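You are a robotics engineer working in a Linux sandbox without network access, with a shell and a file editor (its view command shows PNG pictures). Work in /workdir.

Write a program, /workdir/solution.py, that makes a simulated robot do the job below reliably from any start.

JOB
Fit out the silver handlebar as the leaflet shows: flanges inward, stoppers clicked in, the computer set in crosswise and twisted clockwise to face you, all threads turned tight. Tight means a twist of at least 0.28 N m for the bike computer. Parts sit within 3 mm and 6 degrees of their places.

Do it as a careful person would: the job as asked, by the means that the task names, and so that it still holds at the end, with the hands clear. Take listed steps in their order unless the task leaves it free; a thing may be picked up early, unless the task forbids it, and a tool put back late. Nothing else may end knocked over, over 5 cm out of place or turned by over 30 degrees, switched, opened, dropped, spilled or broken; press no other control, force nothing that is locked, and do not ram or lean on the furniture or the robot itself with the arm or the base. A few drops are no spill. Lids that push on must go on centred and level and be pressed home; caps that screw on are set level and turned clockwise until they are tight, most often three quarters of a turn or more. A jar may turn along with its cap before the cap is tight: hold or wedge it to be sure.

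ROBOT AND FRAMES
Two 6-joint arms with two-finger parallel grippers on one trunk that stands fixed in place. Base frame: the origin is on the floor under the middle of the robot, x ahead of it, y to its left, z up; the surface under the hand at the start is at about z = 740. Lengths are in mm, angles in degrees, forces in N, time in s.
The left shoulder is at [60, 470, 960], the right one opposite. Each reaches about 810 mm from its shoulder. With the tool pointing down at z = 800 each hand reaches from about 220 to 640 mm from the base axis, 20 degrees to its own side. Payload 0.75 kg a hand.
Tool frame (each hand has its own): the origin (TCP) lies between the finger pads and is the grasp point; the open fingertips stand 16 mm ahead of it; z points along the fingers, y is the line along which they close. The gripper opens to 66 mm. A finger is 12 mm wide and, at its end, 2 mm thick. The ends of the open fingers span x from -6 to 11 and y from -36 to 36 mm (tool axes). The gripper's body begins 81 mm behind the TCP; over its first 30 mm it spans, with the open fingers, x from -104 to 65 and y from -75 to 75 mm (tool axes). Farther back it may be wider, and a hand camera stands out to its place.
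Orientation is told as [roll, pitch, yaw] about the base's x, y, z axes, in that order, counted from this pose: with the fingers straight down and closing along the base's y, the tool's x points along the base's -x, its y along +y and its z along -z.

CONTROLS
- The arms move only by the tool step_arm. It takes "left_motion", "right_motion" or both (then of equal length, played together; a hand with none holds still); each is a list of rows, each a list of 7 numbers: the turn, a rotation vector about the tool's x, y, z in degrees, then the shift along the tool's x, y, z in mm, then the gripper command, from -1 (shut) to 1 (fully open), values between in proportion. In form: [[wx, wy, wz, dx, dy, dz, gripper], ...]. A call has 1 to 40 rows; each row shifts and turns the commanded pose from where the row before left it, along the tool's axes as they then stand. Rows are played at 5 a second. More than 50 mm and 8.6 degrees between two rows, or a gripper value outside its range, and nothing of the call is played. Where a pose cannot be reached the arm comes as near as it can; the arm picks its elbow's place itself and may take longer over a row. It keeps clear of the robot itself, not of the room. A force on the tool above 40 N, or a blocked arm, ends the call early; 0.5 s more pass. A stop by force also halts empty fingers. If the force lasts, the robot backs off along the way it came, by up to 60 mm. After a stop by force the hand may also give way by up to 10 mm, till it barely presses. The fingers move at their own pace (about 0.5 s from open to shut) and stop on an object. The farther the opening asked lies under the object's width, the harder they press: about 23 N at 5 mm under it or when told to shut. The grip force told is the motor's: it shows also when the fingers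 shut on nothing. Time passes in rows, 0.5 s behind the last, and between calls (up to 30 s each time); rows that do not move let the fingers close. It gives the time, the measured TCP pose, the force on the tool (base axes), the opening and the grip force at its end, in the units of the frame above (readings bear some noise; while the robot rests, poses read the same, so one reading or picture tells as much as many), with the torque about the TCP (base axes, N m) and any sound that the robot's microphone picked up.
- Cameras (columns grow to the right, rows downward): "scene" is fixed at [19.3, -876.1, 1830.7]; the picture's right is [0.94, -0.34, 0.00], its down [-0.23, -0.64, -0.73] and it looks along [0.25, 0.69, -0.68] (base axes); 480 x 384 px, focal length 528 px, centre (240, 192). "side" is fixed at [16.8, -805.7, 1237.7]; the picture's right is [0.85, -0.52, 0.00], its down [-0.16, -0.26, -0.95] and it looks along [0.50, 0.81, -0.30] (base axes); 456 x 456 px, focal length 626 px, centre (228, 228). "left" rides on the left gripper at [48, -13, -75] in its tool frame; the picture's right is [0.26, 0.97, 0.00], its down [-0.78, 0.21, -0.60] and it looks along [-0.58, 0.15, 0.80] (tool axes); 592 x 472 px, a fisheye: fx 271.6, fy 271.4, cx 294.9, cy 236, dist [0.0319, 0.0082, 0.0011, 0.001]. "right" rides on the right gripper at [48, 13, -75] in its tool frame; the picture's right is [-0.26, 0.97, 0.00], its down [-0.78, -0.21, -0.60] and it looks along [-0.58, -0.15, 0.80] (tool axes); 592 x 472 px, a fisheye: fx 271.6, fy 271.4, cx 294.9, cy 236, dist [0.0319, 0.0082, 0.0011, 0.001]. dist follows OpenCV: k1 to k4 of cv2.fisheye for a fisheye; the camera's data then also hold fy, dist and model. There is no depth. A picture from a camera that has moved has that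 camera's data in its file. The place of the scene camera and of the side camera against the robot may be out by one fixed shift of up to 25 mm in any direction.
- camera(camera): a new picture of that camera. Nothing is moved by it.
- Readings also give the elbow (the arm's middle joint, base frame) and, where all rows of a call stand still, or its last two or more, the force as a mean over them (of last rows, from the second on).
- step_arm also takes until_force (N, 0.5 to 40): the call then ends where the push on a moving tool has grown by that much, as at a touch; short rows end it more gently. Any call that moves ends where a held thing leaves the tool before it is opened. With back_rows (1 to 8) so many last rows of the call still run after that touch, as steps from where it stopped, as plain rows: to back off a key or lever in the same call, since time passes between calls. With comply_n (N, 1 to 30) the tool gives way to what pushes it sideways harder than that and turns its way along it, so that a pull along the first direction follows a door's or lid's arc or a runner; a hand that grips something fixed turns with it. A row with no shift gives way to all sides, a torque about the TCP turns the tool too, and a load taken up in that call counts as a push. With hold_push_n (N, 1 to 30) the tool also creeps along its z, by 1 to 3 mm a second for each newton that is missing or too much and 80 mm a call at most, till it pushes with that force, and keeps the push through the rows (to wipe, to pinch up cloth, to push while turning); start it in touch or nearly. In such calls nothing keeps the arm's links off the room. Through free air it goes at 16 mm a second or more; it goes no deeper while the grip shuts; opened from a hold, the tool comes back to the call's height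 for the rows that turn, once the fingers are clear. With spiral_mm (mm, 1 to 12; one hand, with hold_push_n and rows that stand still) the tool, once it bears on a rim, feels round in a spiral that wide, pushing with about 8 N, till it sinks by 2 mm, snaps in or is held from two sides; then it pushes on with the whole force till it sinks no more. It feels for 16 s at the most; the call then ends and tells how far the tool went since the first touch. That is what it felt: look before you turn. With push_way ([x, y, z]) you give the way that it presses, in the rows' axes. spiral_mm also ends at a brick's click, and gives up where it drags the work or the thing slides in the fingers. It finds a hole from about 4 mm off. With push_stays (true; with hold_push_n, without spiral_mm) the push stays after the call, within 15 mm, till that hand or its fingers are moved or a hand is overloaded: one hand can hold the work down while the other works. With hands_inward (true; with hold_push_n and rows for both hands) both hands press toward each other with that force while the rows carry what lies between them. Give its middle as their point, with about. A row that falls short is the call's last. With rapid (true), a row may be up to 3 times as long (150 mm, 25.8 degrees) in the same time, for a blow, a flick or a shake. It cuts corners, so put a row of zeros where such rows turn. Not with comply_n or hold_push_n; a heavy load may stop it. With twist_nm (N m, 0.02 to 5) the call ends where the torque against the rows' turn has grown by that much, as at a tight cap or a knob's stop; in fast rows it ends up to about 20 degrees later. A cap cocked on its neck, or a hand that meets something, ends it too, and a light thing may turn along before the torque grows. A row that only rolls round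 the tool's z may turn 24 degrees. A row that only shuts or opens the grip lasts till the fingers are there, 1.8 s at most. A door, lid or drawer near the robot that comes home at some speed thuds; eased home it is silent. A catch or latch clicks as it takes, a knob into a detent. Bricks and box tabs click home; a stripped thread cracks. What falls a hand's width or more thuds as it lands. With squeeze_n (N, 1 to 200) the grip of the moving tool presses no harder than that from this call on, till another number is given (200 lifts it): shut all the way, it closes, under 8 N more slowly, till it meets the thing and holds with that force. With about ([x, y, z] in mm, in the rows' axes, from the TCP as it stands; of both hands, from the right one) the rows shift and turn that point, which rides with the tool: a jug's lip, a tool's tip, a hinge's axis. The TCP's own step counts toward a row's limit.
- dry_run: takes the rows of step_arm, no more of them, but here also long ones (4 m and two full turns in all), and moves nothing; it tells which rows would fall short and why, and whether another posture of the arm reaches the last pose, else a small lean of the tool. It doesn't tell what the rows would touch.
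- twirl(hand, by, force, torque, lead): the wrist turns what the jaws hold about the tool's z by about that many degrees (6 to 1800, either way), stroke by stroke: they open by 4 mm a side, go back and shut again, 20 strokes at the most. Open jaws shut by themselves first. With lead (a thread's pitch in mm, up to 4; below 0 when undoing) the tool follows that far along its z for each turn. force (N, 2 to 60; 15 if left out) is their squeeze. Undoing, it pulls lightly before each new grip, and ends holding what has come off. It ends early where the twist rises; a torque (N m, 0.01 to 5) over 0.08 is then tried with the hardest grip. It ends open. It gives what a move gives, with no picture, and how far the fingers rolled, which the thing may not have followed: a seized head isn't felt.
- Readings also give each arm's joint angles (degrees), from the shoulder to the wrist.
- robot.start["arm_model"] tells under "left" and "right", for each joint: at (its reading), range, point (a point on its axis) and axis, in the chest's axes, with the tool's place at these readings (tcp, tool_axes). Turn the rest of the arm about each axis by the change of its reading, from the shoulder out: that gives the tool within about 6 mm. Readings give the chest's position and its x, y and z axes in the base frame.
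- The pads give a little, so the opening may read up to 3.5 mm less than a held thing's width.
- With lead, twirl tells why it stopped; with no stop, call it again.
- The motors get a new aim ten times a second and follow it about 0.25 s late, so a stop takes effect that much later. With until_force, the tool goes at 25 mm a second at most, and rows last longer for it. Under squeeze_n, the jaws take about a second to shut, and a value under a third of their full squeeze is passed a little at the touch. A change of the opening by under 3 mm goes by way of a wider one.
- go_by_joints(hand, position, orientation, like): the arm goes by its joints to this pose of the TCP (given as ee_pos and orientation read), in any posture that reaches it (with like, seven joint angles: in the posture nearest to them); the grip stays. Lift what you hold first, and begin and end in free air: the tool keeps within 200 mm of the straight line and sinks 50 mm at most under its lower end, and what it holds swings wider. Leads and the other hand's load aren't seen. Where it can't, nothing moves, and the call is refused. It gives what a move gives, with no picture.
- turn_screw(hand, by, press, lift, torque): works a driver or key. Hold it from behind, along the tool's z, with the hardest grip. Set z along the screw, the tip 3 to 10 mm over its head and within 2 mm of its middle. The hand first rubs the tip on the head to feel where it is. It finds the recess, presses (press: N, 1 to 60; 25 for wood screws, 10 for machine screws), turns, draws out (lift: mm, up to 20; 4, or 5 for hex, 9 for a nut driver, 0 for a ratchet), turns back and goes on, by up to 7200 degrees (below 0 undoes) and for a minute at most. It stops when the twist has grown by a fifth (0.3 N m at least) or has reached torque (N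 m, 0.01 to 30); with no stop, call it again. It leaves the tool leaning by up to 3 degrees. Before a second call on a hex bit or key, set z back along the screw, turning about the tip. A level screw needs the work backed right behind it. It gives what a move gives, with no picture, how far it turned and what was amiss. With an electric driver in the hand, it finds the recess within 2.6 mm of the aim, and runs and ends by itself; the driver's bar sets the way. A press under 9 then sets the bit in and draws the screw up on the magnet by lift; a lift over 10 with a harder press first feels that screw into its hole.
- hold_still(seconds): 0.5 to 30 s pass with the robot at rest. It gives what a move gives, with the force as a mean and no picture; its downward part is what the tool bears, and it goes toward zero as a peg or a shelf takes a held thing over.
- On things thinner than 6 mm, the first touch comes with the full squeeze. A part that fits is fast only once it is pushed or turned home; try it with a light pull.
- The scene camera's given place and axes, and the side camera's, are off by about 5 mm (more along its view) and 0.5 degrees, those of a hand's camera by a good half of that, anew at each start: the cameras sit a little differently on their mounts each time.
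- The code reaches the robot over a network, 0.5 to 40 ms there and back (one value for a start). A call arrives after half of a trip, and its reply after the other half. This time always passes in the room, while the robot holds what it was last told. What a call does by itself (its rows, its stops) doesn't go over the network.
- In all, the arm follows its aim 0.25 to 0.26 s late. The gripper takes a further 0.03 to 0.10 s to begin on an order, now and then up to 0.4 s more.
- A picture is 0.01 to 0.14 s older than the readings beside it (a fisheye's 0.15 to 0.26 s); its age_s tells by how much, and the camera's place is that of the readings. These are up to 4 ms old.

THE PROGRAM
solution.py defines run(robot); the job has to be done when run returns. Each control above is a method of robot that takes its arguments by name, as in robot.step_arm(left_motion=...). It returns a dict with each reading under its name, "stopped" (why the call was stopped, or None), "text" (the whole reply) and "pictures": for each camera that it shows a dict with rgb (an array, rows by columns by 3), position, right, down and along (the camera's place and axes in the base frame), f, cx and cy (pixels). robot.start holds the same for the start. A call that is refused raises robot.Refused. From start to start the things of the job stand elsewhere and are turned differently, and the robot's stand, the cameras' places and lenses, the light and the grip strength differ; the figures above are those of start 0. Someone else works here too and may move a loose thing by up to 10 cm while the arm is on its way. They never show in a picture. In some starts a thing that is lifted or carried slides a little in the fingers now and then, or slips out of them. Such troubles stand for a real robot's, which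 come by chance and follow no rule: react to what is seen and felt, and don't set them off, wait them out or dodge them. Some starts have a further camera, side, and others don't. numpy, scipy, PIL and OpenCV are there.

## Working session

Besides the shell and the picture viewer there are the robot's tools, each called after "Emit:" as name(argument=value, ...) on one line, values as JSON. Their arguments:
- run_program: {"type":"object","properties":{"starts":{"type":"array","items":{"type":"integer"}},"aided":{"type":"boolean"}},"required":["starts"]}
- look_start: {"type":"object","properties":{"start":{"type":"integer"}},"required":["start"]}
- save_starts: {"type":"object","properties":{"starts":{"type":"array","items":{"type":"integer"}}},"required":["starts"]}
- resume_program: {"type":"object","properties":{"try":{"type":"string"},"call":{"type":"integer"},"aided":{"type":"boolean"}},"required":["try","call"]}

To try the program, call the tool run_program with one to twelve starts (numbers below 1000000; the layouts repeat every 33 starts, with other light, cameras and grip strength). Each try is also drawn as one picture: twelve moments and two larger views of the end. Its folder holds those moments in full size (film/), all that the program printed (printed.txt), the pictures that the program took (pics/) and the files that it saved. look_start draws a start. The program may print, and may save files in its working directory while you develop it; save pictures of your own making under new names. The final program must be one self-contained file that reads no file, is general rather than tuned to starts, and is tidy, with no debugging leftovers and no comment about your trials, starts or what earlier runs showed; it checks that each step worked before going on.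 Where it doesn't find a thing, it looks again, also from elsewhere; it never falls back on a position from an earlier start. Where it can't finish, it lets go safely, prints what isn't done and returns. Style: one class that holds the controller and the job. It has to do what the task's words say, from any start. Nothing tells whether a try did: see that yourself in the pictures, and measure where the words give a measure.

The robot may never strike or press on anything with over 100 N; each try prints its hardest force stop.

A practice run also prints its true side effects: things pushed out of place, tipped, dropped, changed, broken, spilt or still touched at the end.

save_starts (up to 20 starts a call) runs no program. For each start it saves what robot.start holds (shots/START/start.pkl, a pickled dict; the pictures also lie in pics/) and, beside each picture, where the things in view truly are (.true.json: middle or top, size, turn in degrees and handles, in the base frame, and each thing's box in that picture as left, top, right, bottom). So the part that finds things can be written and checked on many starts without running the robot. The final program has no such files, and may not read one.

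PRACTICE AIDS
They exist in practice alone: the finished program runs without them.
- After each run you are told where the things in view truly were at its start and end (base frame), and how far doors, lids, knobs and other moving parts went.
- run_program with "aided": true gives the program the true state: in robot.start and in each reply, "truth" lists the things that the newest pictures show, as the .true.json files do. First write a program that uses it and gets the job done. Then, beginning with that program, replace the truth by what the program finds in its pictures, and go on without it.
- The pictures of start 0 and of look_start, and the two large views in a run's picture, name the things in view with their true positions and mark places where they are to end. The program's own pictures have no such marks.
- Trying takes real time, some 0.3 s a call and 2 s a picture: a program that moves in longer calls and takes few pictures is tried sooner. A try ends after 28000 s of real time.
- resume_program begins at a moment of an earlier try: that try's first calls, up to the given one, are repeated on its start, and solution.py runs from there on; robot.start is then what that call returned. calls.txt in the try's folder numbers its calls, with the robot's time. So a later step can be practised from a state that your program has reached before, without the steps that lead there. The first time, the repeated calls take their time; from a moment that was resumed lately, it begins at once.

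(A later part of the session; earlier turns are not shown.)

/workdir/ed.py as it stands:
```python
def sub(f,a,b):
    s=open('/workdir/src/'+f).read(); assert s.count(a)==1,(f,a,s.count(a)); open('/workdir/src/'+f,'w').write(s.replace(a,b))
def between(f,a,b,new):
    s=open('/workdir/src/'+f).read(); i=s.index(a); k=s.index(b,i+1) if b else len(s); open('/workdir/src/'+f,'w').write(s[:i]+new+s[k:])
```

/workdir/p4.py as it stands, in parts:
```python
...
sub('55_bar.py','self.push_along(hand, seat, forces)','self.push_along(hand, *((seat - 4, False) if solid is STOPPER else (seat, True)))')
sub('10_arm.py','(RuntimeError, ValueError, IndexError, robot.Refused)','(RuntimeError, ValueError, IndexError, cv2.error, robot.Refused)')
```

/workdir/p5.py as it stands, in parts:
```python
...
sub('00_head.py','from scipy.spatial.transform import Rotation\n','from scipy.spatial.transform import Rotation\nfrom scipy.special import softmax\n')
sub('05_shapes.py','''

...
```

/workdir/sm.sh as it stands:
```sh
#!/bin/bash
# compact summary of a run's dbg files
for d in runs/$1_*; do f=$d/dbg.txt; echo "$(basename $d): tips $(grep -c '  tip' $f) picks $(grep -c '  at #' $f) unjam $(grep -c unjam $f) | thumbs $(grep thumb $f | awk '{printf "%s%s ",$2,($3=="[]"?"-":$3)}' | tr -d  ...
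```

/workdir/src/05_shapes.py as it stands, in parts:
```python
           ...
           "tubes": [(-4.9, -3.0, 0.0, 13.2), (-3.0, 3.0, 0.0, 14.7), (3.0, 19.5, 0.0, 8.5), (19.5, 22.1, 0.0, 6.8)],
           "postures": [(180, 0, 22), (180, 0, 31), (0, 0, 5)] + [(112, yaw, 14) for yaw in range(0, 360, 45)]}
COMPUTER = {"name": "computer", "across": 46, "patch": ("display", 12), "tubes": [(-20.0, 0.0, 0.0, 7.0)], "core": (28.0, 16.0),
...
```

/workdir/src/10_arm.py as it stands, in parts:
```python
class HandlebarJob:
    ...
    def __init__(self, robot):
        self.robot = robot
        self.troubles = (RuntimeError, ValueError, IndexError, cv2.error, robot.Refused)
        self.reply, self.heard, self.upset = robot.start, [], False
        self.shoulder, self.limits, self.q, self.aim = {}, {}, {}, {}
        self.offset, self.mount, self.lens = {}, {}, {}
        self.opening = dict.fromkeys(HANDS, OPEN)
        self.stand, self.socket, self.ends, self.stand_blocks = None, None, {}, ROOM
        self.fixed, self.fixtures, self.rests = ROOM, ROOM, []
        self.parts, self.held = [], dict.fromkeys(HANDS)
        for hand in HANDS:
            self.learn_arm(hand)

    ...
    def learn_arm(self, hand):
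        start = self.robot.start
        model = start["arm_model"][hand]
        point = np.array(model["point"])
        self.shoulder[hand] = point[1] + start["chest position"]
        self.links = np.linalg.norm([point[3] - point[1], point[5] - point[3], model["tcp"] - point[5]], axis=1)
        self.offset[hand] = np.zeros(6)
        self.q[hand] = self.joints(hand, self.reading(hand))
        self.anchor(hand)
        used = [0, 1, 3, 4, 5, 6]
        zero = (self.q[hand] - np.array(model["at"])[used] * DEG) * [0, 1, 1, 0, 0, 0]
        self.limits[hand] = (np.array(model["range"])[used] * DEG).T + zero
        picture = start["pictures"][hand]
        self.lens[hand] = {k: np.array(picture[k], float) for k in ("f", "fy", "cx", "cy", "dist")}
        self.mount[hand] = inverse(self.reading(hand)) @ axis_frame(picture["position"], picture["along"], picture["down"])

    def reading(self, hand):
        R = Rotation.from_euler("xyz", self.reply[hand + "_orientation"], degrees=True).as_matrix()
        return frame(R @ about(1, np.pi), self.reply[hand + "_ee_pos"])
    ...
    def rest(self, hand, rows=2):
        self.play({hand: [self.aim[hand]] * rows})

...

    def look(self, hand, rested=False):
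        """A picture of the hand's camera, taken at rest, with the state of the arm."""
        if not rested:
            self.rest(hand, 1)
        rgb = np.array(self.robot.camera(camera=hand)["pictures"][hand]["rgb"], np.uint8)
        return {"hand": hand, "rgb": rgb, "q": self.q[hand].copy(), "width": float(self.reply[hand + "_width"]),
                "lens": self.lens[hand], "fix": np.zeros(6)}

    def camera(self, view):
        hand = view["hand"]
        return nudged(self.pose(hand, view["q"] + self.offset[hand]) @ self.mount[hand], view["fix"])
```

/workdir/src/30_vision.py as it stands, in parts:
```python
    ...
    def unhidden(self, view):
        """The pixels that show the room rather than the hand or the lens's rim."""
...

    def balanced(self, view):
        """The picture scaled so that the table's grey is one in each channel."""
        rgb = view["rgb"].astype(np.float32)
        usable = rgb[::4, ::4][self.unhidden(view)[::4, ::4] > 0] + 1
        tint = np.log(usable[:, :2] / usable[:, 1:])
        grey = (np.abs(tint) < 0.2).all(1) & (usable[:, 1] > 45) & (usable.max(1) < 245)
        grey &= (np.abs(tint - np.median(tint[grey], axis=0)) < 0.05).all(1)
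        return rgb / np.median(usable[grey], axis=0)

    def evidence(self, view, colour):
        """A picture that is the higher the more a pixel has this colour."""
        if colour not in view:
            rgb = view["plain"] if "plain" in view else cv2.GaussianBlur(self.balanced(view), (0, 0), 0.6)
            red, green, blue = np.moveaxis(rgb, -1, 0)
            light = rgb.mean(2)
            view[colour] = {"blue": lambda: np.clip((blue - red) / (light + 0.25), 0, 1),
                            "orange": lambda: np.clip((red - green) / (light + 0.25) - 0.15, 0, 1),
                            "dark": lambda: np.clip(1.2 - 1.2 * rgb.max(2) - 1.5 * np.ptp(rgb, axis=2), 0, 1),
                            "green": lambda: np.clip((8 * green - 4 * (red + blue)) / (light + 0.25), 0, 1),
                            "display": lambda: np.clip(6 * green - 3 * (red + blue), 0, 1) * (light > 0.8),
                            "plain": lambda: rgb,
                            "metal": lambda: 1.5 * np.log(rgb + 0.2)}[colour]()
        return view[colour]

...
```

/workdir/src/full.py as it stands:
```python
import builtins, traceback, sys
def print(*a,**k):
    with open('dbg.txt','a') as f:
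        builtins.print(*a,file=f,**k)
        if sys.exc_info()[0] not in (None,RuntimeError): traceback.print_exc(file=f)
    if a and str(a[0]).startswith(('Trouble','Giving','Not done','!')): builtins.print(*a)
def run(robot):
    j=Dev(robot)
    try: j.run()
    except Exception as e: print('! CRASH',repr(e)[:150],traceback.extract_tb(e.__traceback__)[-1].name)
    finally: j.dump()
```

```bash
cd /workdir && cp -r src src_bak4 && cat ed.py && cat > /tmp/e.py <<'E'
from ed import *
between('30_vision.py','    def balanced(self, view):','    def evidence(','''    def tints(self, view):
        """Colours from all over the picture, and their tints."""
        colours = view["rgb"][::4, ::4][self.unhidden(view)[::4, ::4] > 0] + np.float32(1)
        return colours, np.log(colours[:, :2] / colours[:, 1:])

    def balanced(self, view):
        """The picture scaled so that the table's grey is one in each channel."""
        colours, tints = self.tints(view)
        grey = (np.abs(tints - self.cast[view["hand"]]) < 0.06).all(1) & (colours[:, 1] > 45) & (colours.max(1) < 245)
        return view["rgb"] / np.median(colours[grey] if grey.sum() > 50 else colours, axis=0)

''')
sub('10_arm.py','self.offset, self.mount, self.lens = {}, {}, {}','self.offset, self.mount, self.lens, self.cast = {}, {}, {}, {}')
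sub('10_arm.py','''picture["along"], picture["down"])
''','''picture["along"], picture["down"])
        colours, tints = self.tints(self.view(hand, picture))
        self.cast[hand] = np.median(tints[(colours[:, 1] > 30) & (colours.max(1) < 250)], axis=0)
''')
between('10_arm.py','    def look(self, hand, rested=False):','    def camera(self, view):','''    def view(self, hand, picture):
        """A picture of the hand's camera together with the state of the arm."""
        return {"hand": hand, "rgb": np.array(picture["rgb"], np.uint8), "q": self.q[hand].copy(),
                "width": float(self.reply[hand + "_width"]), "lens": self.lens[hand], "fix": np.zeros(6)}

    def look(self, hand, rested=False):
        """A new view from the hand at rest."""
        if not rested:
            self.rest(hand, 1)
        return self.view(hand, self.robot.camera(camera=hand)["pictures"][hand])

''')
sub('05_shapes.py','[(180, 0, 22), (180, 0, 31), (0, 0, 5)]','[(180, 0, 22), (180, 0, 31)]')
E
python3 /tmp/e.py 2>&1 || PYTHONPATH=. python3 /tmp/e.py; grep -n "def balanced" -B6 -A7 src/30_vision.py; ./build.sh full.py && python3 t35.py 041_start50 041_start43
```

```text
def sub(f,a,b):
    s=open('/workdir/src/'+f).read(); assert s.count(a)==1,(f,a,s.count(a)); open('/workdir/src/'+f,'w').write(s.replace(a,b))
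def between(f,a,b,new):
    s=open('/workdir/src/'+f).read(); i=s.index(a); k=s.index(b,i+1) if b else len(s); open('/workdir/src/'+f,'w').write(s[:i]+new+s[k:])
24-
25-    def tints(self, view):
26-        """Colours from all over the picture, and their tints."""
27-        colours = view["rgb"][::4, ::4][self.unhidden(view)[::4, ::4] > 0] + np.float32(1)
28-        return colours, np.log(colours[:, :2] / colours[:, 1:])
29-
30:    def balanced(self, view):
31-        """The picture scaled so that the table's grey is one in each channel."""
32-        colours, tints = self.tints(view)
33-        grey = (np.abs(tints - self.cast[view["hand"]]) < 0.06).all(1) & (colours[:, 1] > 45) & (colours.max(1) < 245)
34-        return view["rgb"] / np.median(colours[grey] if grey.sum() > 50 else colours, axis=0)
35-
36-    def evidence(self, view, colour):
37-        """A picture that is the higher the more a pixel has this colour."""
041_start50 mount [565. -18.] 8s
   grip [ 547. -502.  757.] off [-6. -3. -0.] tilt 90 (92) r r0 c1
   grip [511. 262. 757.] off [-1. -5.  0.] tilt 88 (92) FAIL
   collar [456. 187. 744.] off [-1. -4.  0.] tilt 180 (180) FAIL
   collar [ 521. -472.  744.] off [-6. -2.  0.] tilt 179 (0) FAIL
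   collar [366. 379. 773.] off [ 0. -4.  1.] tilt 90 (90) l r0 c7
   stopper [249. 144. 761.] off [-1. -3.  8.] tilt 180 (0) l r0 c0
   stopper [ 435. -103.  754.] off [ 5. -1.  2.] tilt 111 (68) r r0 c18
   computer [333. -73. 759.] off [-2. -0.  9.] tilt 0 (0) 
   missed [(' collar', (70.0, 175.0, 61.0), 90)]
041_start43 mount [565. -18.] 12s
   collar [367. -43. 755.] off [-2. -1.  0.] tilt 90 (90) r r0 c9
   collar [371. 378. 773.] off [ 1. -3.  1.] tilt 90 (90) l r0 c7
   stopper [396.  98. 761.] off [-1. -3.  8.] tilt 180 (0) l r0 c0
   stopper [ 390. -187.  761.] off [-4. -1.  8.] tilt 180 (0) r r0 c0
   computer [286.  53. 760.] off [-2. -1. 10.] tilt 3 (0) 
   missed [(' collar', (-1638.0, -13.0, 15.0), 90), ('ed grip', (760.0, 325.0, 757.0), 92), (' collar', (762.0, -427.0, 755.0), 90), ('ed grip', (-939.0, -537.0, 17.0), 92)]Exception ignored in: <_io.FileIO name='/workdir/runs/041_start50/log.pkl' mode='rb' closefd=True>
Traceback (most recent call last):
  File "/workdir/util.py", line 8, in load
    d=pickle.load(open(f'/workdir/runs/{run}/{name}.pkl','rb'))
ResourceWarning: unclosed file <_io.BufferedReader name='/workdir/runs/041_start50/log.pkl'>
Exception ignored in: <_io.FileIO name='/workdir/runs/041_start43/log.pkl' mode='rb' closefd=True>
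Traceback (most recent call last):
  File "/workdir/util.py", line 8, in load
    d=pickle.load(open(f'/workdir/runs/{run}/{name}.pkl','rb'))
ResourceWarning: unclosed file <_io.BufferedReader name='/workdir/runs/041_start43/log.pkl'>
```

Emit:
run_program(starts=[50,96,65,93,90])

```text
start 50: the program ran to its end; ended at 1029 s after 783 calls; force stops 1, the hardest at 40 N; side effects: none; picture: runs/044_start50/film.png
truly, at the start (base frame, mm): lock collar middle [365.0, 382.0, 772.0], turned 169.0 degrees; lock collar middle [333.0, 197.0, 772.0], turned -10.0 degrees; flanged grip middle [349.0, 289.0, 772.0], turned -14.0 degrees; lock collar middle [428.0, -164.0, 772.0], turned 153.0 degrees; lock collar middle [346.0, -333.0, 772.0], turned -26.0 degrees; flanged grip middle [387.0, -249.0, 772.0], turned -30.0 degrees; bar end stopper middle [253.0, 73.0, 753.0], turned 95.0 degrees; bar end stopper middle [448.0, -88.0, 753.0], turned 100.0 degrees; bike computer middle [295.0, -24.0, 750.0], turned -8.0 degrees; left grip rest middle [342.0, 252.0, 756.0], turned -100.0 degrees; handlebar leaflet middle [624.0, 38.0, 873.0], turned -82.0 degrees; right grip rest middle [371.0, -282.0, 756.0], turned -116.0 degrees
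truly, at the end (base frame, mm): lock collar middle [477.0, 216.0, 865.0], turned 6.0 degrees; lock collar middle [464.0, 338.0, 865.0], turned 6.0 degrees; flanged grip middle [471.0, 277.0, 865.0], turned 4.0 degrees; lock collar middle [477.0, -246.0, 865.0], turned 174.0 degrees; lock collar middle [465.0, -368.0, 865.0], turned 172.0 degrees; flanged grip middle [471.0, -307.0, 865.0], turned -6.0 degrees; bar end stopper middle [464.0, -369.0, 865.0], turned -6.0 degrees; bike computer middle [568.0, -15.0, 888.0], turned 1.0 degrees; finned pad middle [400.0, -561.0, 771.0], turned -90.0 degrees; finned pad middle [400.0, -613.0, 771.0], turned -90.0 degrees; cassette lockring middle [298.0, 672.0, 765.0], turned -90.0 degrees; pad board middle [400.0, -585.0, 752.0], turned -90.0 degrees; right grip rest middle [369.0, -283.0, 756.0], turned -116.0 degrees; eleven tooth sprocket middle [298.0, 757.0, 766.0], turned -90.0 degrees; left grip rest middle [342.0, 252.0, 756.0], turned -100.0 degrees; spacer board middle [370.0, 800.0, 754.0], turned -90.0 degrees
Trouble: the grip slipped out of the right hand.
Trouble: the computer has not settled into the socket.
Trouble: the computer has not settled into the socket.
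Trouble: the computer has not settled into the socket.
Trouble: the computer has come out of the socket.
Trouble: the computer has not settled into the socket.
Not done: the computer.

start 96: the program ran to its end; ended at 708 s after 476 calls; force stops 0; side effects: none; picture: runs/044_start96/film.png
truly, at the start (base frame, mm): lock collar middle [318.0, 324.0, 772.0], turned 174.0 degrees; lock collar middle [304.0, 137.0, 772.0], turned -4.0 degrees; flanged grip middle [311.0, 230.0, 772.0], turned -9.0 degrees; lock collar middle [440.0, -190.0, 772.0], turned 163.0 degrees; lock collar middle [390.0, -371.0, 772.0], turned -16.0 degrees; flanged grip middle [415.0, -281.0, 772.0], turned -20.0 degrees; bar end stopper middle [411.0, 30.0, 761.0], turned 69.0 degrees; bar end stopper middle [273.0, -331.0, 753.0], turned 59.0 degrees; bike computer middle [321.0, -23.0, 750.0], turned 9.0 degrees; left grip rest middle [308.0, 193.0, 756.0], turned -94.0 degrees; handlebar leaflet middle [627.0, 8.0, 873.0], turned -78.0 degrees; right grip rest middle [405.0, -316.0, 756.0], turned -106.0 degrees
truly, at the end (base frame, mm): lock collar middle [477.0, 216.0, 865.0], turned 6.0 degrees; lock collar middle [464.0, 338.0, 865.0], turned -174.0 degrees; flanged grip middle [471.0, 277.0, 865.0], turned -174.0 degrees; lock collar middle [477.0, -246.0, 865.0], turned -6.0 degrees; lock collar middle [464.0, -368.0, 865.0], turned 174.0 degrees; flanged grip middle [471.0, -307.0, 865.0], turned 174.0 degrees; bar end stopper middle [464.0, 339.0, 865.0], turned -174.0 degrees; bar end stopper middle [464.0, -369.0, 865.0], turned 174.0 degrees; bike computer middle [568.0, -15.0, 887.0], turned -89.0 degrees; finned pad middle [400.0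, -561.0, 771.0], turned -90.0 degrees; finned pad middle [400.0, -613.0, 771.0], turned -90.0 degrees; pad board middle [400.0, -585.0, 752.0], turned -90.0 degrees; cassette lockring middle [298.0, 672.0, 765.0], turned -90.0 degrees; right grip rest middle [404.0, -316.0, 756.0], turned -106.0 degrees; eleven tooth sprocket middle [298.0, 757.0, 766.0], turned -90.0 degrees; left grip rest middle [308.0, 193.0, 756.0], turned -94.0 degrees
Trouble: no hand can get at the collar.

start 65: the program ran to its end; ended at 609 s after 424 calls; force stops 0; side effects: none; picture: runs/044_start65/film.png
truly, at the start (base frame, mm): lock collar middle [459.0, 367.0, 772.0], turned 180.0 degrees; lock collar middle [463.0, 179.0, 772.0], turned 1.0 degrees; flanged grip middle [461.0, 272.0, 772.0], turned -3.0 degrees; lock collar middle [332.0, -98.0, 772.0], turned -175.0 degrees; lock collar middle [351.0, -285.0, 772.0], turned 6.0 degrees; flanged grip middle [342.0, -192.0, 772.0], turned 1.0 degrees; bar end stopper middle [314.0, 363.0, 753.0], turned 10.0 degrees; bar end stopper middle [457.0, -314.0, 753.0], turned -72.0 degrees; bike computer middle [364.0, 40.0, 750.0], turned 108.0 degrees; right grip rest middle [346.0, -229.0, 756.0], turned -84.0 degrees; left grip rest middle [462.0, 235.0, 756.0], turned -89.0 degrees; handlebar leaflet middle [710.0, 88.0, 873.0], turned -80.0 degrees
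truly, at the end (base frame, mm): lock collar middle [514.0, 338.0, 865.0], turned 6.0 degrees; flanged grip middle [521.0, 277.0, 865.0], turned 6.0 degrees; lock collar middle [527.0, -246.0, 865.0], turned -6.0 degrees; lock collar middle [515.0, -368.0, 865.0], turned -6.0 degrees; flanged grip middle [521.0, -307.0, 865.0], turned -6.0 degrees; bar end stopper middle [514.0, 339.0, 865.0], turned 6.0 degrees; bar end stopper middle [514.0, -369.0, 865.0], turned 174.0 degrees; bike computer middle [618.0, -15.0, 887.0], turned -89.0 degrees; finned pad middle [450.0, -561.0, 771.0], turned -90.0 degrees; finned pad middle [450.0, -613.0, 771.0], turned -90.0 degrees; cassette lockring middle [348.0, 672.0, 765.0], turned -90.0 degrees; pad board middle [450.0, -585.0, 752.0], turned -90.0 degrees; eleven tooth sprocket middle [348.0, 757.0, 766.0], turned -90.0 degrees; right grip rest middle [346.0, -228.0, 756.0], turned -85.0 degrees; left grip rest middle [463.0, 235.0, 756.0], turned -88.0 degrees; spacer board middle [420.0, 800.0, 754.0], turned -90.0 degrees

start 93: the program ran to its end; ended at 715 s after 469 calls; force stops 0; side effects: none; picture: runs/044_start93/film.png
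truly, at the start (base frame, mm): lock collar middle [480.0, 389.0, 772.0], turned 172.0 degrees; lock collar middle [459.0, 202.0, 772.0], turned -7.0 degrees; flanged grip middle [469.0, 295.0, 772.0], turned -11.0 degrees; lock collar middle [477.0, -159.0, 772.0], turned 171.0 degrees; lock collar middle [451.0, -345.0, 772.0], turned -8.0 degrees; flanged grip middle [464.0, -253.0, 772.0], turned -13.0 degrees; bar end stopper middle [302.0, 61.0, 753.0], turned -73.0 degrees; bar end stopper middle [314.0, -133.0, 753.0], turned -10.0 degrees; bike computer middle [366.0, -38.0, 750.0], turned 161.0 degrees; right grip rest middle [459.0, -289.0, 756.0], turned -98.0 degrees; left grip rest middle [465.0, 258.0, 756.0], turned -96.0 degrees; handlebar leaflet middle [704.0, 3.0, 873.0], turned -83.0 degrees
truly, at the end (base frame, mm): lock collar middle [527.0, 216.0, 865.0], turned 6.0 degrees; lock collar middle [514.0, 338.0, 865.0], turned 6.0 degrees; flanged grip middle [521.0, 277.0, 865.0], turned 6.0 degrees; lock collar middle [527.0, -246.0, 865.0], turned 174.0 degrees; lock collar middle [514.0, -368.0, 865.0], turned 174.0 degrees; flanged grip middle [521.0, -307.0, 865.0], turned 174.0 degrees; bar end stopper middle [514.0, 339.0, 865.0], turned -174.0 degrees; bar end stopper middle [514.0, -369.0, 865.0], turned 174.0 degrees; bike computer middle [618.0, -15.0, 887.0], turned -90.0 degrees; finned pad middle [450.0, -561.0, 771.0], turned -90.0 degrees; finned pad middle [450.0, -613.0, 771.0], turned -90.0 degrees; cassette lockring middle [348.0, 672.0, 765.0], turned -90.0 degrees; pad board middle [450.0, -585.0, 752.0], turned -90.0 degrees; sprocket spacer middle [430.0, 692.0, 767.0], turned -90.0 degrees; sprocket spacer middle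 [500.0, 656.0, 767.0], turned -90.0 degrees; eleven tooth sprocket middle [348.0, 757.0, 766.0], turned -90.0 degrees

start 90: the program ran to its end; ended at 684 s after 519 calls; force stops 0; side effects: none; picture: runs/044_start90/film.png
truly, at the start (base frame, mm): lock collar middle [400.0, 299.0, 772.0], turned -168.0 degrees; lock collar middle [444.0, 116.0, 772.0], turned 14.0 degrees; flanged grip middle [422.0, 207.0, 772.0], turned 9.0 degrees; lock collar middle [320.0, -224.0, 772.0], turned -178.0 degrees; lock collar middle [332.0, -412.0, 772.0], turned 4.0 degrees; flanged grip middle [326.0, -319.0, 772.0], turned -1.0 degrees; bar end stopper middle [281.0, 14.0, 753.0], turned 60.0 degrees; bar end stopper middle [445.0, -217.0, 753.0], turned 95.0 degrees; bike computer middle [322.0, -132.0, 750.0], turned 100.0 degrees; left grip rest middle [430.0, 171.0, 756.0], turned -76.0 degrees; right grip rest middle [328.0, -355.0, 756.0], turned -86.0 degrees; handlebar leaflet middle [630.0, -193.0, 873.0], turned -96.0 degrees
truly, at the end (base frame, mm): lock collar middle [477.0, 116.0, 865.0], turned 6.0 degrees; lock collar middle [445.0, 116.0, 772.0], turned -163.0 degrees; flanged grip middle [471.0, 178.0, 865.0], turned 6.0 degrees; lock collar middle [477.0, -346.0, 865.0], turned -6.0 degrees; lock collar middle [464.0, -468.0, 865.0], turned 174.0 degrees; flanged grip middle [471.0, -407.0, 865.0], turned -7.0 degrees; bar end stopper middle [281.0, 14.0, 753.0], turned 60.0 degrees; bar end stopper middle [464.0, -469.0, 865.0], turned -6.0 degrees; bike computer middle [568.0, -115.0, 887.0], turned -89.0 degrees; cassette lockring middle [298.0, 572.0, 765.0], turned -90.0 degrees; sprocket spacer middle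 [380.0, 592.0, 767.0], turned -90.0 degrees; eleven tooth sprocket middle [298.0, 657.0, 766.0], turned -90.0 degrees; sprocket spacer middle [450.0, 556.0, 767.0], turned -90.0 degrees; right grip rest middle [328.0, -356.0, 756.0], turned -86.0 degrees; finned pad middle [400.0, -661.0, 771.0], turned -90.0 degrees; sprocket spacer middle [450.0, 628.0, 767.0], turned -90.0 degrees
Trouble: no hand can get at the collar.
Trouble: no hand can get at the collar.
Trouble: no hand can get at the collar.
Trouble: no hand can get at the collar.
Trouble: no hand can get at the collar.
Not done: the left outer collar, the left stopper.
```

```bash
cd /workdir && ./sm.sh 044 && grep -v "stroke\|refit\|  hold" runs/044_start50/dbg.txt | cut -c1-220 | head -150
```

```text
044_start50: tips 8 picks 14 unjam 1 | thumbs 9snap 9snap  | gaps 4.8 1.2 0.9 1.4 1.6 4.6 0.2 5.1 1.1 0.0 2.0 1.7 3.4 0.4  | over 11 reads 89.7 89.8 89.8 89.8 91.4 91.5 90.2 57.8 57.9 91.0 
044_start65: tips 8 picks 9 unjam 1 | thumbs 9snap 9snap  | gaps 3.8 1.2 0.2 1.3 1.5 4.7 0.2 4.1 1.2 0.2 1.4 1.3 4.8 -0.2  | over 2 reads 90.9 37.1 0.6 
044_start90: tips 6 picks 7 unjam 1 | thumbs 9snap  | gaps 4.3 1.1 0.2 2.1 1.6 3.4 0.3 4.1 1.2 0.4  | over 2 reads 90.9 0.9 
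044_start93: tips 8 picks 10 unjam 2 | thumbs 9snap 9snap  | gaps 4.3 1.2 -0.5 5.7 1.5 3.2 0.2 5.4 0.9 1.3 5.3 1.7 5.4 0.6  | over 4 reads 89.8 34.1 -0.3 
044_start96: tips 8 picks 9 unjam 0 | thumbs 9snap 9snap  | gaps 5.3 1.2 0.6 2.5 1.5 4.6 0.1 3.1 0.2 -1.0 1.2 0.9 5.6 -0.1  | over 2 reads 90.6 62.8 0.8 
  at #59 [-0.04  0.18  0.14 -0.    0.08  0.08] F [-2.6, -2.6, 1.4] w 46.1
  pre #73 [-1.33  0.09 -0.01  0.04  0.35  0.23] F [-0.8, 0.5, -0.3] w 28.9
   tip [ 0.05  0.4  11.14] [ 0.79 -0.13] 0.99 []
  gap 4.8 0.94631845 []
  press -0.0 #93 [ 0.85  0.38  0.81 -0.17  0.02  0.22] F [-1.0, -7.5, -6.4] w 28.6
  gap 1.2 0.8887168 []
Fitted the right inner collar.
MARK step1 call 98 t 152.8
  at #107 [ 0.4   0.34 -0.19  0.01 -0.15 -0.06] F [2.1, 0.9, -3.0] w 45.8
  STOPPED 110 stopped in row 6 (right hand): the held thing left the tool; the commanded pose is now the measured one
Trouble: the grip slipped out of the right hand.
  at #161 [-0.51  0.4   0.    0.06 -0.05  0.06] F [-1.8, -0.2, 2.5] w 46.1
  pre #171 [ 0.48 -0.34 -0.05 -0.08 -0.23  0.11] F [-2.6, 0.1, 0.3] w 29.8
   tip [-0.18  0.26  7.07] [0.13 0.6 ] 0.84 []
  press -0.8 #183 [-0.17  1.69  0.31  0.1  -0.01  0.1 ] F [1.9, -5.1, -4.7] w 29.8
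  gap 0.9 0.98056203 []
Fitted the right grip.
MARK step2 call 188 t 273.4
  at #195 [ 0.21 -0.63  0.16  0.05 -0.01 -0.01] F [0.8, -0.1, 1.8] w 46.0
  pre #203 [ 0.49  0.19 -0.07 -0.12 -0.01  0.06] F [4.3, 0.8, -0.6] w 29.0
   tip [-0.05  0.12  8.57] [ 0.61 -0.84] 1.00 []
  gap 1.4 0.890625 []
  press -1.1 #217 [ 0.29  0.6   0.44 -0.09 -0.11  0.18] F [-1.3, -6.8, -3.9] w 28.2
  gap 1.6 0.88736695 []
Fitted the right outer collar.
MARK step3 call 222 t 320.3
  at #229 [-0.44  0.8   0.03 -0.1   0.38  0.28] F [-2.0, -2.0, 1.9] w 46.0
  pre #239 [ 0.17 -0.4  -0.07 -0.15 -0.08  0.07] F [-1.5, 0.4, 0.9] w 28.1
   tip [0.04 0.35 7.15] [-0.17  0.27] 1.00 []
  gap 4.6 0.8591947 []
  near [] #249 [ 0.39 -2.92  0.81  0.03 -0.12 -0.09] F [4.3, -1.4, -2.8] w 0.0
  thumb 9 ['snap'] #250 [ 0.65  0.04  0.41  0.13 -0.11 -0.2 ] F [2.2, -8.7, -0.2] w 0.0
  gap 0.2 0.8636364 ['snap']
Fitted the right stopper.
MARK step4 call 254 t 371.0
  at #271 [-0.04  0.09  0.36  0.06 -0.14 -0.12] F [0.3, -0.1, 1.7] w 46.3
  pre #281 [ 0.16  0.47 -0.09  0.14 -0.09 -0.04] F [-1.2, 0.9, 0.3] w 29.0
   tip [-0.62  0.33 11.43] [-0.33  1.6 ] 1.00 []
  gap 5.1 0.91716987 []
  press 0.2 #300 [ 0.33 -0.99  0.23 -0.   -0.09 -0.24] F [-0.3, 7.2, -5.9] w 28.0
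  gap 1.1 0.76629037 []
Fitted the left inner collar.
MARK step5 call 305 t 436.4
  at #314 [ 0.22  0.31 -0.21  0.11 -0.03  0.14] F [1.8, 0.8, -1.9] w 45.7
  pre #322 [ 0.02 -0.47 -0.19 -0.04  0.01  0.1 ] F [-0.9, -0.2, -1.8] w 29.6
   tip [-0.25  2.69  9.4 ] [0.32 3.1 ] 0.91 []
  unjam #330 [  0.22 -10.37   0.56  -0.71  -0.79  -1.02] F [-1.3, 4.9, -3.7] w 29.5
  press -0.7 #334 [ 0.1 -0.4  0.1 -0.   0.  -0. ] F [-3.5, 8.7, -5.5] w 29.5
  gap 0.0 0.88955086 []
Fitted the left grip.
MARK step6 call 339 t 490.4
  at #347 [-0.54 -0.44 -0.18 -0.1   0.22 -0.05] F [-2.2, 1.5, -1.3] w 45.9
  pre #357 [-0.38 -0.01  0.03 -0.22  0.13  0.15] F [0.6, -0.7, -1.5] w 29.3
   tip [-0.67  0.12  8.18] [-0.45  0.39] 1.00 []
  gap 2.0 0.8875118 []
  press -1.5 #372 [ 0.29 -0.19  0.1  -0.02 -0.01 -0.2 ] F [-2.4, 6.8, -0.6] w 28.4
  gap 1.7 0.84660834 []
Fitted the left outer collar.
MARK step7 call 377 t 533.5
  at #386 [0.04 0.28 0.37 0.16 0.24 0.15] F [-1.6, 1.2, -0.4] w 46.3
  pre #393 [ 0.16 -0.32 -0.07 -0.38  0.08  0.09] F [-0.4, -0.4, 1.2] w 28.3
   tip [-0.32  1.13  8.55] [-0.15  0.37] 1.00 []
  gap 3.4 0.9183147 []
  near [] #403 [ 1.06  2.74 -0.08  0.19 -0.13  0.33] F [-2.3, 0.8, 0.8] w 0.1
  thumb 9 ['snap'] #404 [ 0.4   0.94  0.25 -0.15  0.21  0.37] F [0.9, 7.1, -1.4] w 0.1
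  gap 0.4 0.80597013 ['snap']
Fitted the left stopper.
MARK step8 call 408 t 583.9
  at #422 [-0.13 -0.27 -0.34  0.1  -0.13 -0.17] F [-1.9, 2.2, 1.6] w 62.1
  over 14 #432 [-0.88  0.02  0.53  0.01 -0.03 -0.32] F [-5.6, 4.6, -0.2] w 45.0
  over 14 #439 [-0.51  0.07  0.12  0.04 -0.1  -0.1 ] F [-7.5, 5.2, -1.3] w 45.0
  read 89.7 [ 3.52 -1.34  0.64] [0.09 0.06] 1.0 None
Trouble: the computer has not settled into the socket.
  read 89.8 [ 3.73 -1.29  0.76] [0.04 0.01] 1.0 None
  at #501 [ 0.08  0.11 -0.05  0.19  0.14 -0.15] F [10.1, 5.4, -0.1] w 62.0
  over 4 #510 [-0.31  0.24  0.33  0.18 -0.06  0.11] F [-8.3, -5.6, -1.4] w 45.2
  over 4 #519 [ 0.   -0.64 -1.21  0.03  0.18 -0.06] F [5.9, 2.9, 5.6] w 45.2
  read 89.8 [ 2.47 -1.65  1.66] [-1.24  0.4 ] 1.0 None
Trouble: the computer has not settled into the socket.
  read 89.8 [ 2.29 -1.67  1.51] [-1.31  0.26] 1.0 None
  at #582 [-1.83  0.15 -0.38 -0.18  0.34  0.46] F [-8.9, -5.4, -0.2] w 62.2
  over 8 #594 [-0.81 -0.47 -0.69 -0.07  0.21  0.34] F [-7.6, -5.6, -0.9] w 46.1
  over 8 #603 [ 1.48 -0.49  0.13 -0.23 -0.   -0.39] F [8.6, 4.3, -0.6] w 45.8
  over 8 #608 [-0.19  0.14  0.05  0.06 -0.19 -0.14] F [-7.7, -4.5, -1.2] w 45.4
  read 91.4 [ 3.42 -1.39  0.64] [ 0.15 -0.12] 1.0 None
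Trouble: the computer has not settled into the socket.
  read 91.5 [ 3.64 -1.21  0.59] [ 0.04 -0.08] 1.0 None
  at #670 [-0.42 -0.19 -1.42  0.3   0.22 -0.26] F [7.7, 4.9, -0.6] w 61.9
  over 2 #679 [-0.55  0.41 -0.29 -0.17  0.11  0.25] F [6.9, 5.1, -1.7] w 45.1
  over 2 #684 [-0.41  0.01  0.42  0.07 -0.1   0.17] F [-3.3, -2.4, 0.0] w 45.1
  read 90.2 [ 2.17 -1.06  1.37] [-1.07  0.54] 1.0 None
  force 0.0 -0.24734301583805518
  pushed left -28 [ -1.   1. -24.  36.] #701 [ 0.18  0.05 -0.47 -0.13 -0.06  0.2 ] F [-6.5, 6.9, 0.2] w 0.0
  read 57.8 [3.52 0.48 0.48] [0.38 0.14] 1.0 None
Trouble: the computer has come out of the socket.
  read 57.9 [3.47 1.06 0.66] [0.31 0.12] 1.0 None
  at #761 [ 0.15 -0.1   0.66 -0.07  0.05  0.16] F [3.3, 2.1, -2.0] w 62.2
  STOPPED 764 stopped in row 3 (right hand): the force on the tool passed its limit at 40 N (the readings are from after the stop); the commanded pose is now the me
  over 8 #771 [-0.42 -0.07 -0.05 -0.09  0.17  0.21] F [5.8, 2.6, -1.4] w 45.5
  over 8 #775 [ 0.17 -0.11  0.12  0.09 -0.07 -0.19] F [8.3, 4.5, -2.0] w 45.5
  read 91.0 [ 3.58 -1.43  0.76] [ 0.11 -0.03] 1.0 None
Trouble: the computer has not settled into the socket.
Not done: the computer.
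```

```bash
cd /workdir && cat t22.py; grep -v "stroke\|refit\|  hold" runs/044_start96/dbg.txt | cut -c1-160 | grep -B12 -A12 Trouble; ls runs/044_start90 runs/044_start96; grep -h "read" runs/0{39,40,44}*/dbg.txt | cut -c1-60 | awk '{printf "%s; ", $0}' | sed 's/  read//g; s/  */ /g'
```

```text
from util import *
def fitted(n):
    j=world(n); j.socket=j.stand; j.offset={h:np.zeros(6) for h in HANDS}
    j.parts=[{'solid':so,'pose':j.on_bar(h,s),'seat':(h,s)} for h in HANDS for _,so,s in SEATS]
    return j
if __name__=='__main__':
  for n in (0,3,4,12,11,5,8,2,1,13):
    j=fitted(n); blocks=j.obstacles(); hand,grasp,highest=j.plan_twist()
    print(n,j.stand[:2,3],hand,highest)
    yaws=np.arange(90,-1,-10.); poses=j.in_socket(yaws)
    for leans,lim in (((20,28,36,44),65),((20,28,36,44,50,56,62),65)):
        best=np.full(len(yaws),np.inf); how=['']*len(yaws)
        for hand in HANDS:
            for end in (-1,1):
                for heading in j.bearing(hand)+np.arange(-45,46,15):
                    slant=np.arccos(-end*poses[:,:3,1]@about(2,heading*DEG)[:,0])/DEG
                    for lean in leans:
                        q=j.joints(hand,j.pushing(poses,-1,end,heading,lean,np.array([[0],[8]])))
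                        cost=np.where(slant<lim,(j.strain(hand,q)+j.crowding(*j.gaps(hand,q,0,blocks))/4).max(0)+(slant/50)**2,np.inf)
                        for k in np.flatnonzero(cost<best): best[k]=cost[k]; how[k]='%s%+d/%d/%d'%(hand[0],end,heading,lean)
        print('   ',' '.join('%d:%.1f(%s)'%a for a in zip(yaws,best,how) if a[0]>highest-20))
Trouble: no hand can get at the collar.
  at #109 [-0.01 -0.72 -0.41 -0.46  0.22  0.29] F [-1.4, -0.3, 0.8] w 46.0
  pre #122 [-0.04  0.43 -0.67  0.02  0.03  0.46] F [-0.8, 0.1, -2.1] w 29.0
   tip [ 0.27 -0.   10.32] [0.25 0.26] 0.98 []
  gap 5.3 0.9480693 []
  press 0.4 #141 [0.23 0.37 0.13 0.05 0.04 0.08] F [-2.9, -8.8, -5.3] w 28.6
  gap 1.2 0.83755535 []
Fitted the right inner collar.
MARK step1 call 146 t 219.7
  at #154 [ 0.26  0.54 -0.06  0.22  0.09 -0.17] F [2.8, 2.8, -2.6] w 45.8
  pre #161 [ 0.02  0.09  0.24 -0.1  -0.09 -0.17] F [-1.3, -1.1, 0.4] w 29.8
   tip [0.43 1.39 9.68] [-0.06 -0.19] 0.94 []
  press 0.4 #172 [ 0.08  2.91  0.04  0.19 -0.11  0.1 ] F [0.3, -4.5, -7.9] w 29.8
runs/044_start90:
calls.txt
dbg.txt
film
film.png
log.pkl
pics
printed.txt
solution.py
step1.pkl
step2.pkl
step3.pkl
step4.pkl
step5.pkl
step6.pkl
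step7.pkl

runs/044_start96:
calls.txt
dbg.txt
film
film.png
log.pkl
pics
printed.txt
solution.py
step1.pkl
step2.pkl
step3.pkl
step4.pkl
step5.pkl
step6.pkl
step7.pkl
step8.pkl
step9.pkl
 90.3 [ 0. 0.13 -0.22] [-0.12 -0.36] 1.0 ([668.0, 8; 20.7 [-0.27 0.33 -0.39] [ 0.03 -0.32] 1.0 ([668.0, 8; 12.6 [-0.56 0.34 -0.45] [ 0.24 -0.43] 0.9999267 ([66; 8.2 [-0.82 0.29 -0.62] [ 0.21 -0.45] 1.0 ([668.0, 85; tw 8.7:0.27 tw 6.0:0.44 tw 4.4:0.37 tw 3.2:0.47 tw 1.5:0.44 ; 90.5 [0.47 0.36 0.04] [-0.11 -0.86] 1.0 ([668.0, -65.; 62.2 [ 0.16 0.34 -0.08] [ 0.17 -0.43] 0.99954325 ([6; 54.2 [-0.07 0.12 -0.05] [ 0.15 -0.07] 0.99847966 ([6; tw 33.0:0.13 33.1 [-0.26 0.29 -0.01] [0.44 0.05] 1.0; tw 6.0:0.32 tw 4.6:0.30 tw 2.8:0.32 tw 1.3:0.28 tw -0.1:0.56; 90.9 [0.18 0.46 0.37] [ 0.32 -0.29] 1.0 ([618.0, 35.0; 27.2 [-0.36 0.6 0.04] [0.26 0.01] 1.0 ([618.0, 35.; 7.4 [-0.58 0.27 -0.16] [0.33 0.14] 1.0 ([618.0, 35.0; tw 7.3:0.41 tw 5.6:0.35 tw 4.0:0.35 tw 2.9:0.47 tw 1.5:0.44 ; 91.4 [ 1.02 -0.23 1.05] [-0.28 0.33] 1.0 ([568.0, -; 64.5 [0.86 0.48 0.99] [-0.12 0.54] 1.0 ([568.0, -15.; tw 8.0:0.33 tw 4.8:0.34 tw 3.7:0.33 tw 2.0:0.30 tw 0.9:0.58 ; 89.8 [0.35 0.06 0.32] [-0.12 -0.2 ] 1.0 ([668.0, -65.; 53.0 [0.11 0.13 0.06] [0.11 0.03] 1.0 ([668.0, -65.0,; 27.3 [-0.43 -0.06 -0.2 ] [0.22 0.13] 1.0 ([668.0, -65; tw 6.1:0.29 tw 4.6:0.33 tw 3.0:0.32 tw 1.7:0.32 tw 0.1:0.27 ; 90.9 [ 0.37 0.03 -0.04] [-0.14 -0.19] 1.0 ([668.0, 8; 8.6 [-0.58 0.19 -0.31] [ 0.23 -0.16] 1.0 ([668.0, 85; tw 8.8:-0.12 tw 5.9:0.39 tw 4.0:0.27 tw 2.7:0.42 tw 1.3:0.34; 90.4 [ 0.49 0.37 -0.02] [ 0.17 -0.03] 1.0 ([618.0, 8; 22.9 [-0.76 0.72 -0.65] [0.41 0.04] 1.0 ([618.0, 85.; tw 8.0:0.37 tw 4.8:0.35 tw 3.6:0.38 tw 1.6:0.23 tw 0.7:0.91 ; 91.0 [0.01 0.03 0.17] [-0.19 -0.09] 1.0 ([568.0, -15.; 62.8 [-0.48 -0.03 0.01] [ 0.1 -0.09] 1.0 ([568.0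, -; tw 8.8:0.26 tw 6.4:0.31 tw 4.7:0.36 tw 3.5:0.35 tw 1.8:0.35 ; 91.5 [0.1 0.02 0.32] [-0.25 -0.01] 1.0 ([618.0, -65.; 53.0 [-0.16 0.12 -0.03] [ 0.06 -0.14] 1.0 ([618.0, -; tw 8.1:0.27 tw 5.2:0.30 tw 3.5:0.30 tw 2.3:0.35 tw 1.2:0.76 ; 90.5 [1.45 0.62 0.5 ] [-0.2 0.23] 1.0 ([568.0, -15.; 58.7 [0.86 1.64 0.37] [0.08 0.21] 1.0 ([568.0, -15.0,; tw 7.8:0.28 tw 5.0:0.31 tw 3.2:0.28 tw 2.0:0.29 tw 0.7:0.33 ; 89.7 [ 3.52 -1.34 0.64] [0.09 0.06] 1.0 None; 89.8 [ 3.73 -1.29 0.76] [0.04 0.01] 1.0 None; 89.8 [ 2.47 -1.65 1.66] [-1.24 0.4 ] 1.0 None; 89.8 [ 2.29 -1.67 1.51] [-1.31 0.26] 1.0 None; 91.4 [ 3.42 -1.39 0.64] [ 0.15 -0.12] 1.0 None; 91.5 [ 3.64 -1.21 0.59] [ 0.04 -0.08] 1.0 None; 90.2 [ 2.17 -1.06 1.37] [-1.07 0.54] 1.0 None; 57.8 [3.52 0.48 0.48] [0.38 0.14] 1.0 None; 57.9 [3.47 1.06 0.66] [0.31 0.12] 1.0 None; STOPPED 764 stopped in row 3 (right hand): the force on th; 91.0 [ 3.58 -1.43 0.76] [ 0.11 -0.03] 1.0 None; 90.9 [2.6 1.14 0.45] [0.2 0.18] 0.99703175 None; 37.1 [0.47 2.65 0.07] [0.05 0.14] 1.0 None; tw 7.3:0.33 tw 5.4:0.32 tw 4.2:0.32 tw 2.7:0.34 tw 1.6:0.36 ; 90.9 [ 0.17 -0.17 0.01] [ 0.21 -0.25] 1.0 None; tw 7.2:0.31 tw 6.0:0.34 tw 4.9:0.37 tw 3.4:0.36 tw 2.0:0.34 ; 89.8 [ 0.03 -0.23 0.24] [ 0.02 -0.02] 0.9960696 None; 34.1 [-0.54 -0.03 -0.17] [0.18 0.15] 1.0 None; tw 7.1:0.28 tw 5.9:0.34 tw 4.0:0.31 tw 2.8:0.32 tw 1.3:0.35 ; 90.6 [ 0.46 -0.47 -0.24] [ 0.5 -0.39] 1.0 None; 62.8 [ 0.34 0.12 -0.37] [ 0.61 -0.32] 1.0 None; tw 9.2:0.29 tw 6.2:0.31 tw 5.0:0.35 tw 3.1:0.32 tw 1.9:0.31 ; 
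```

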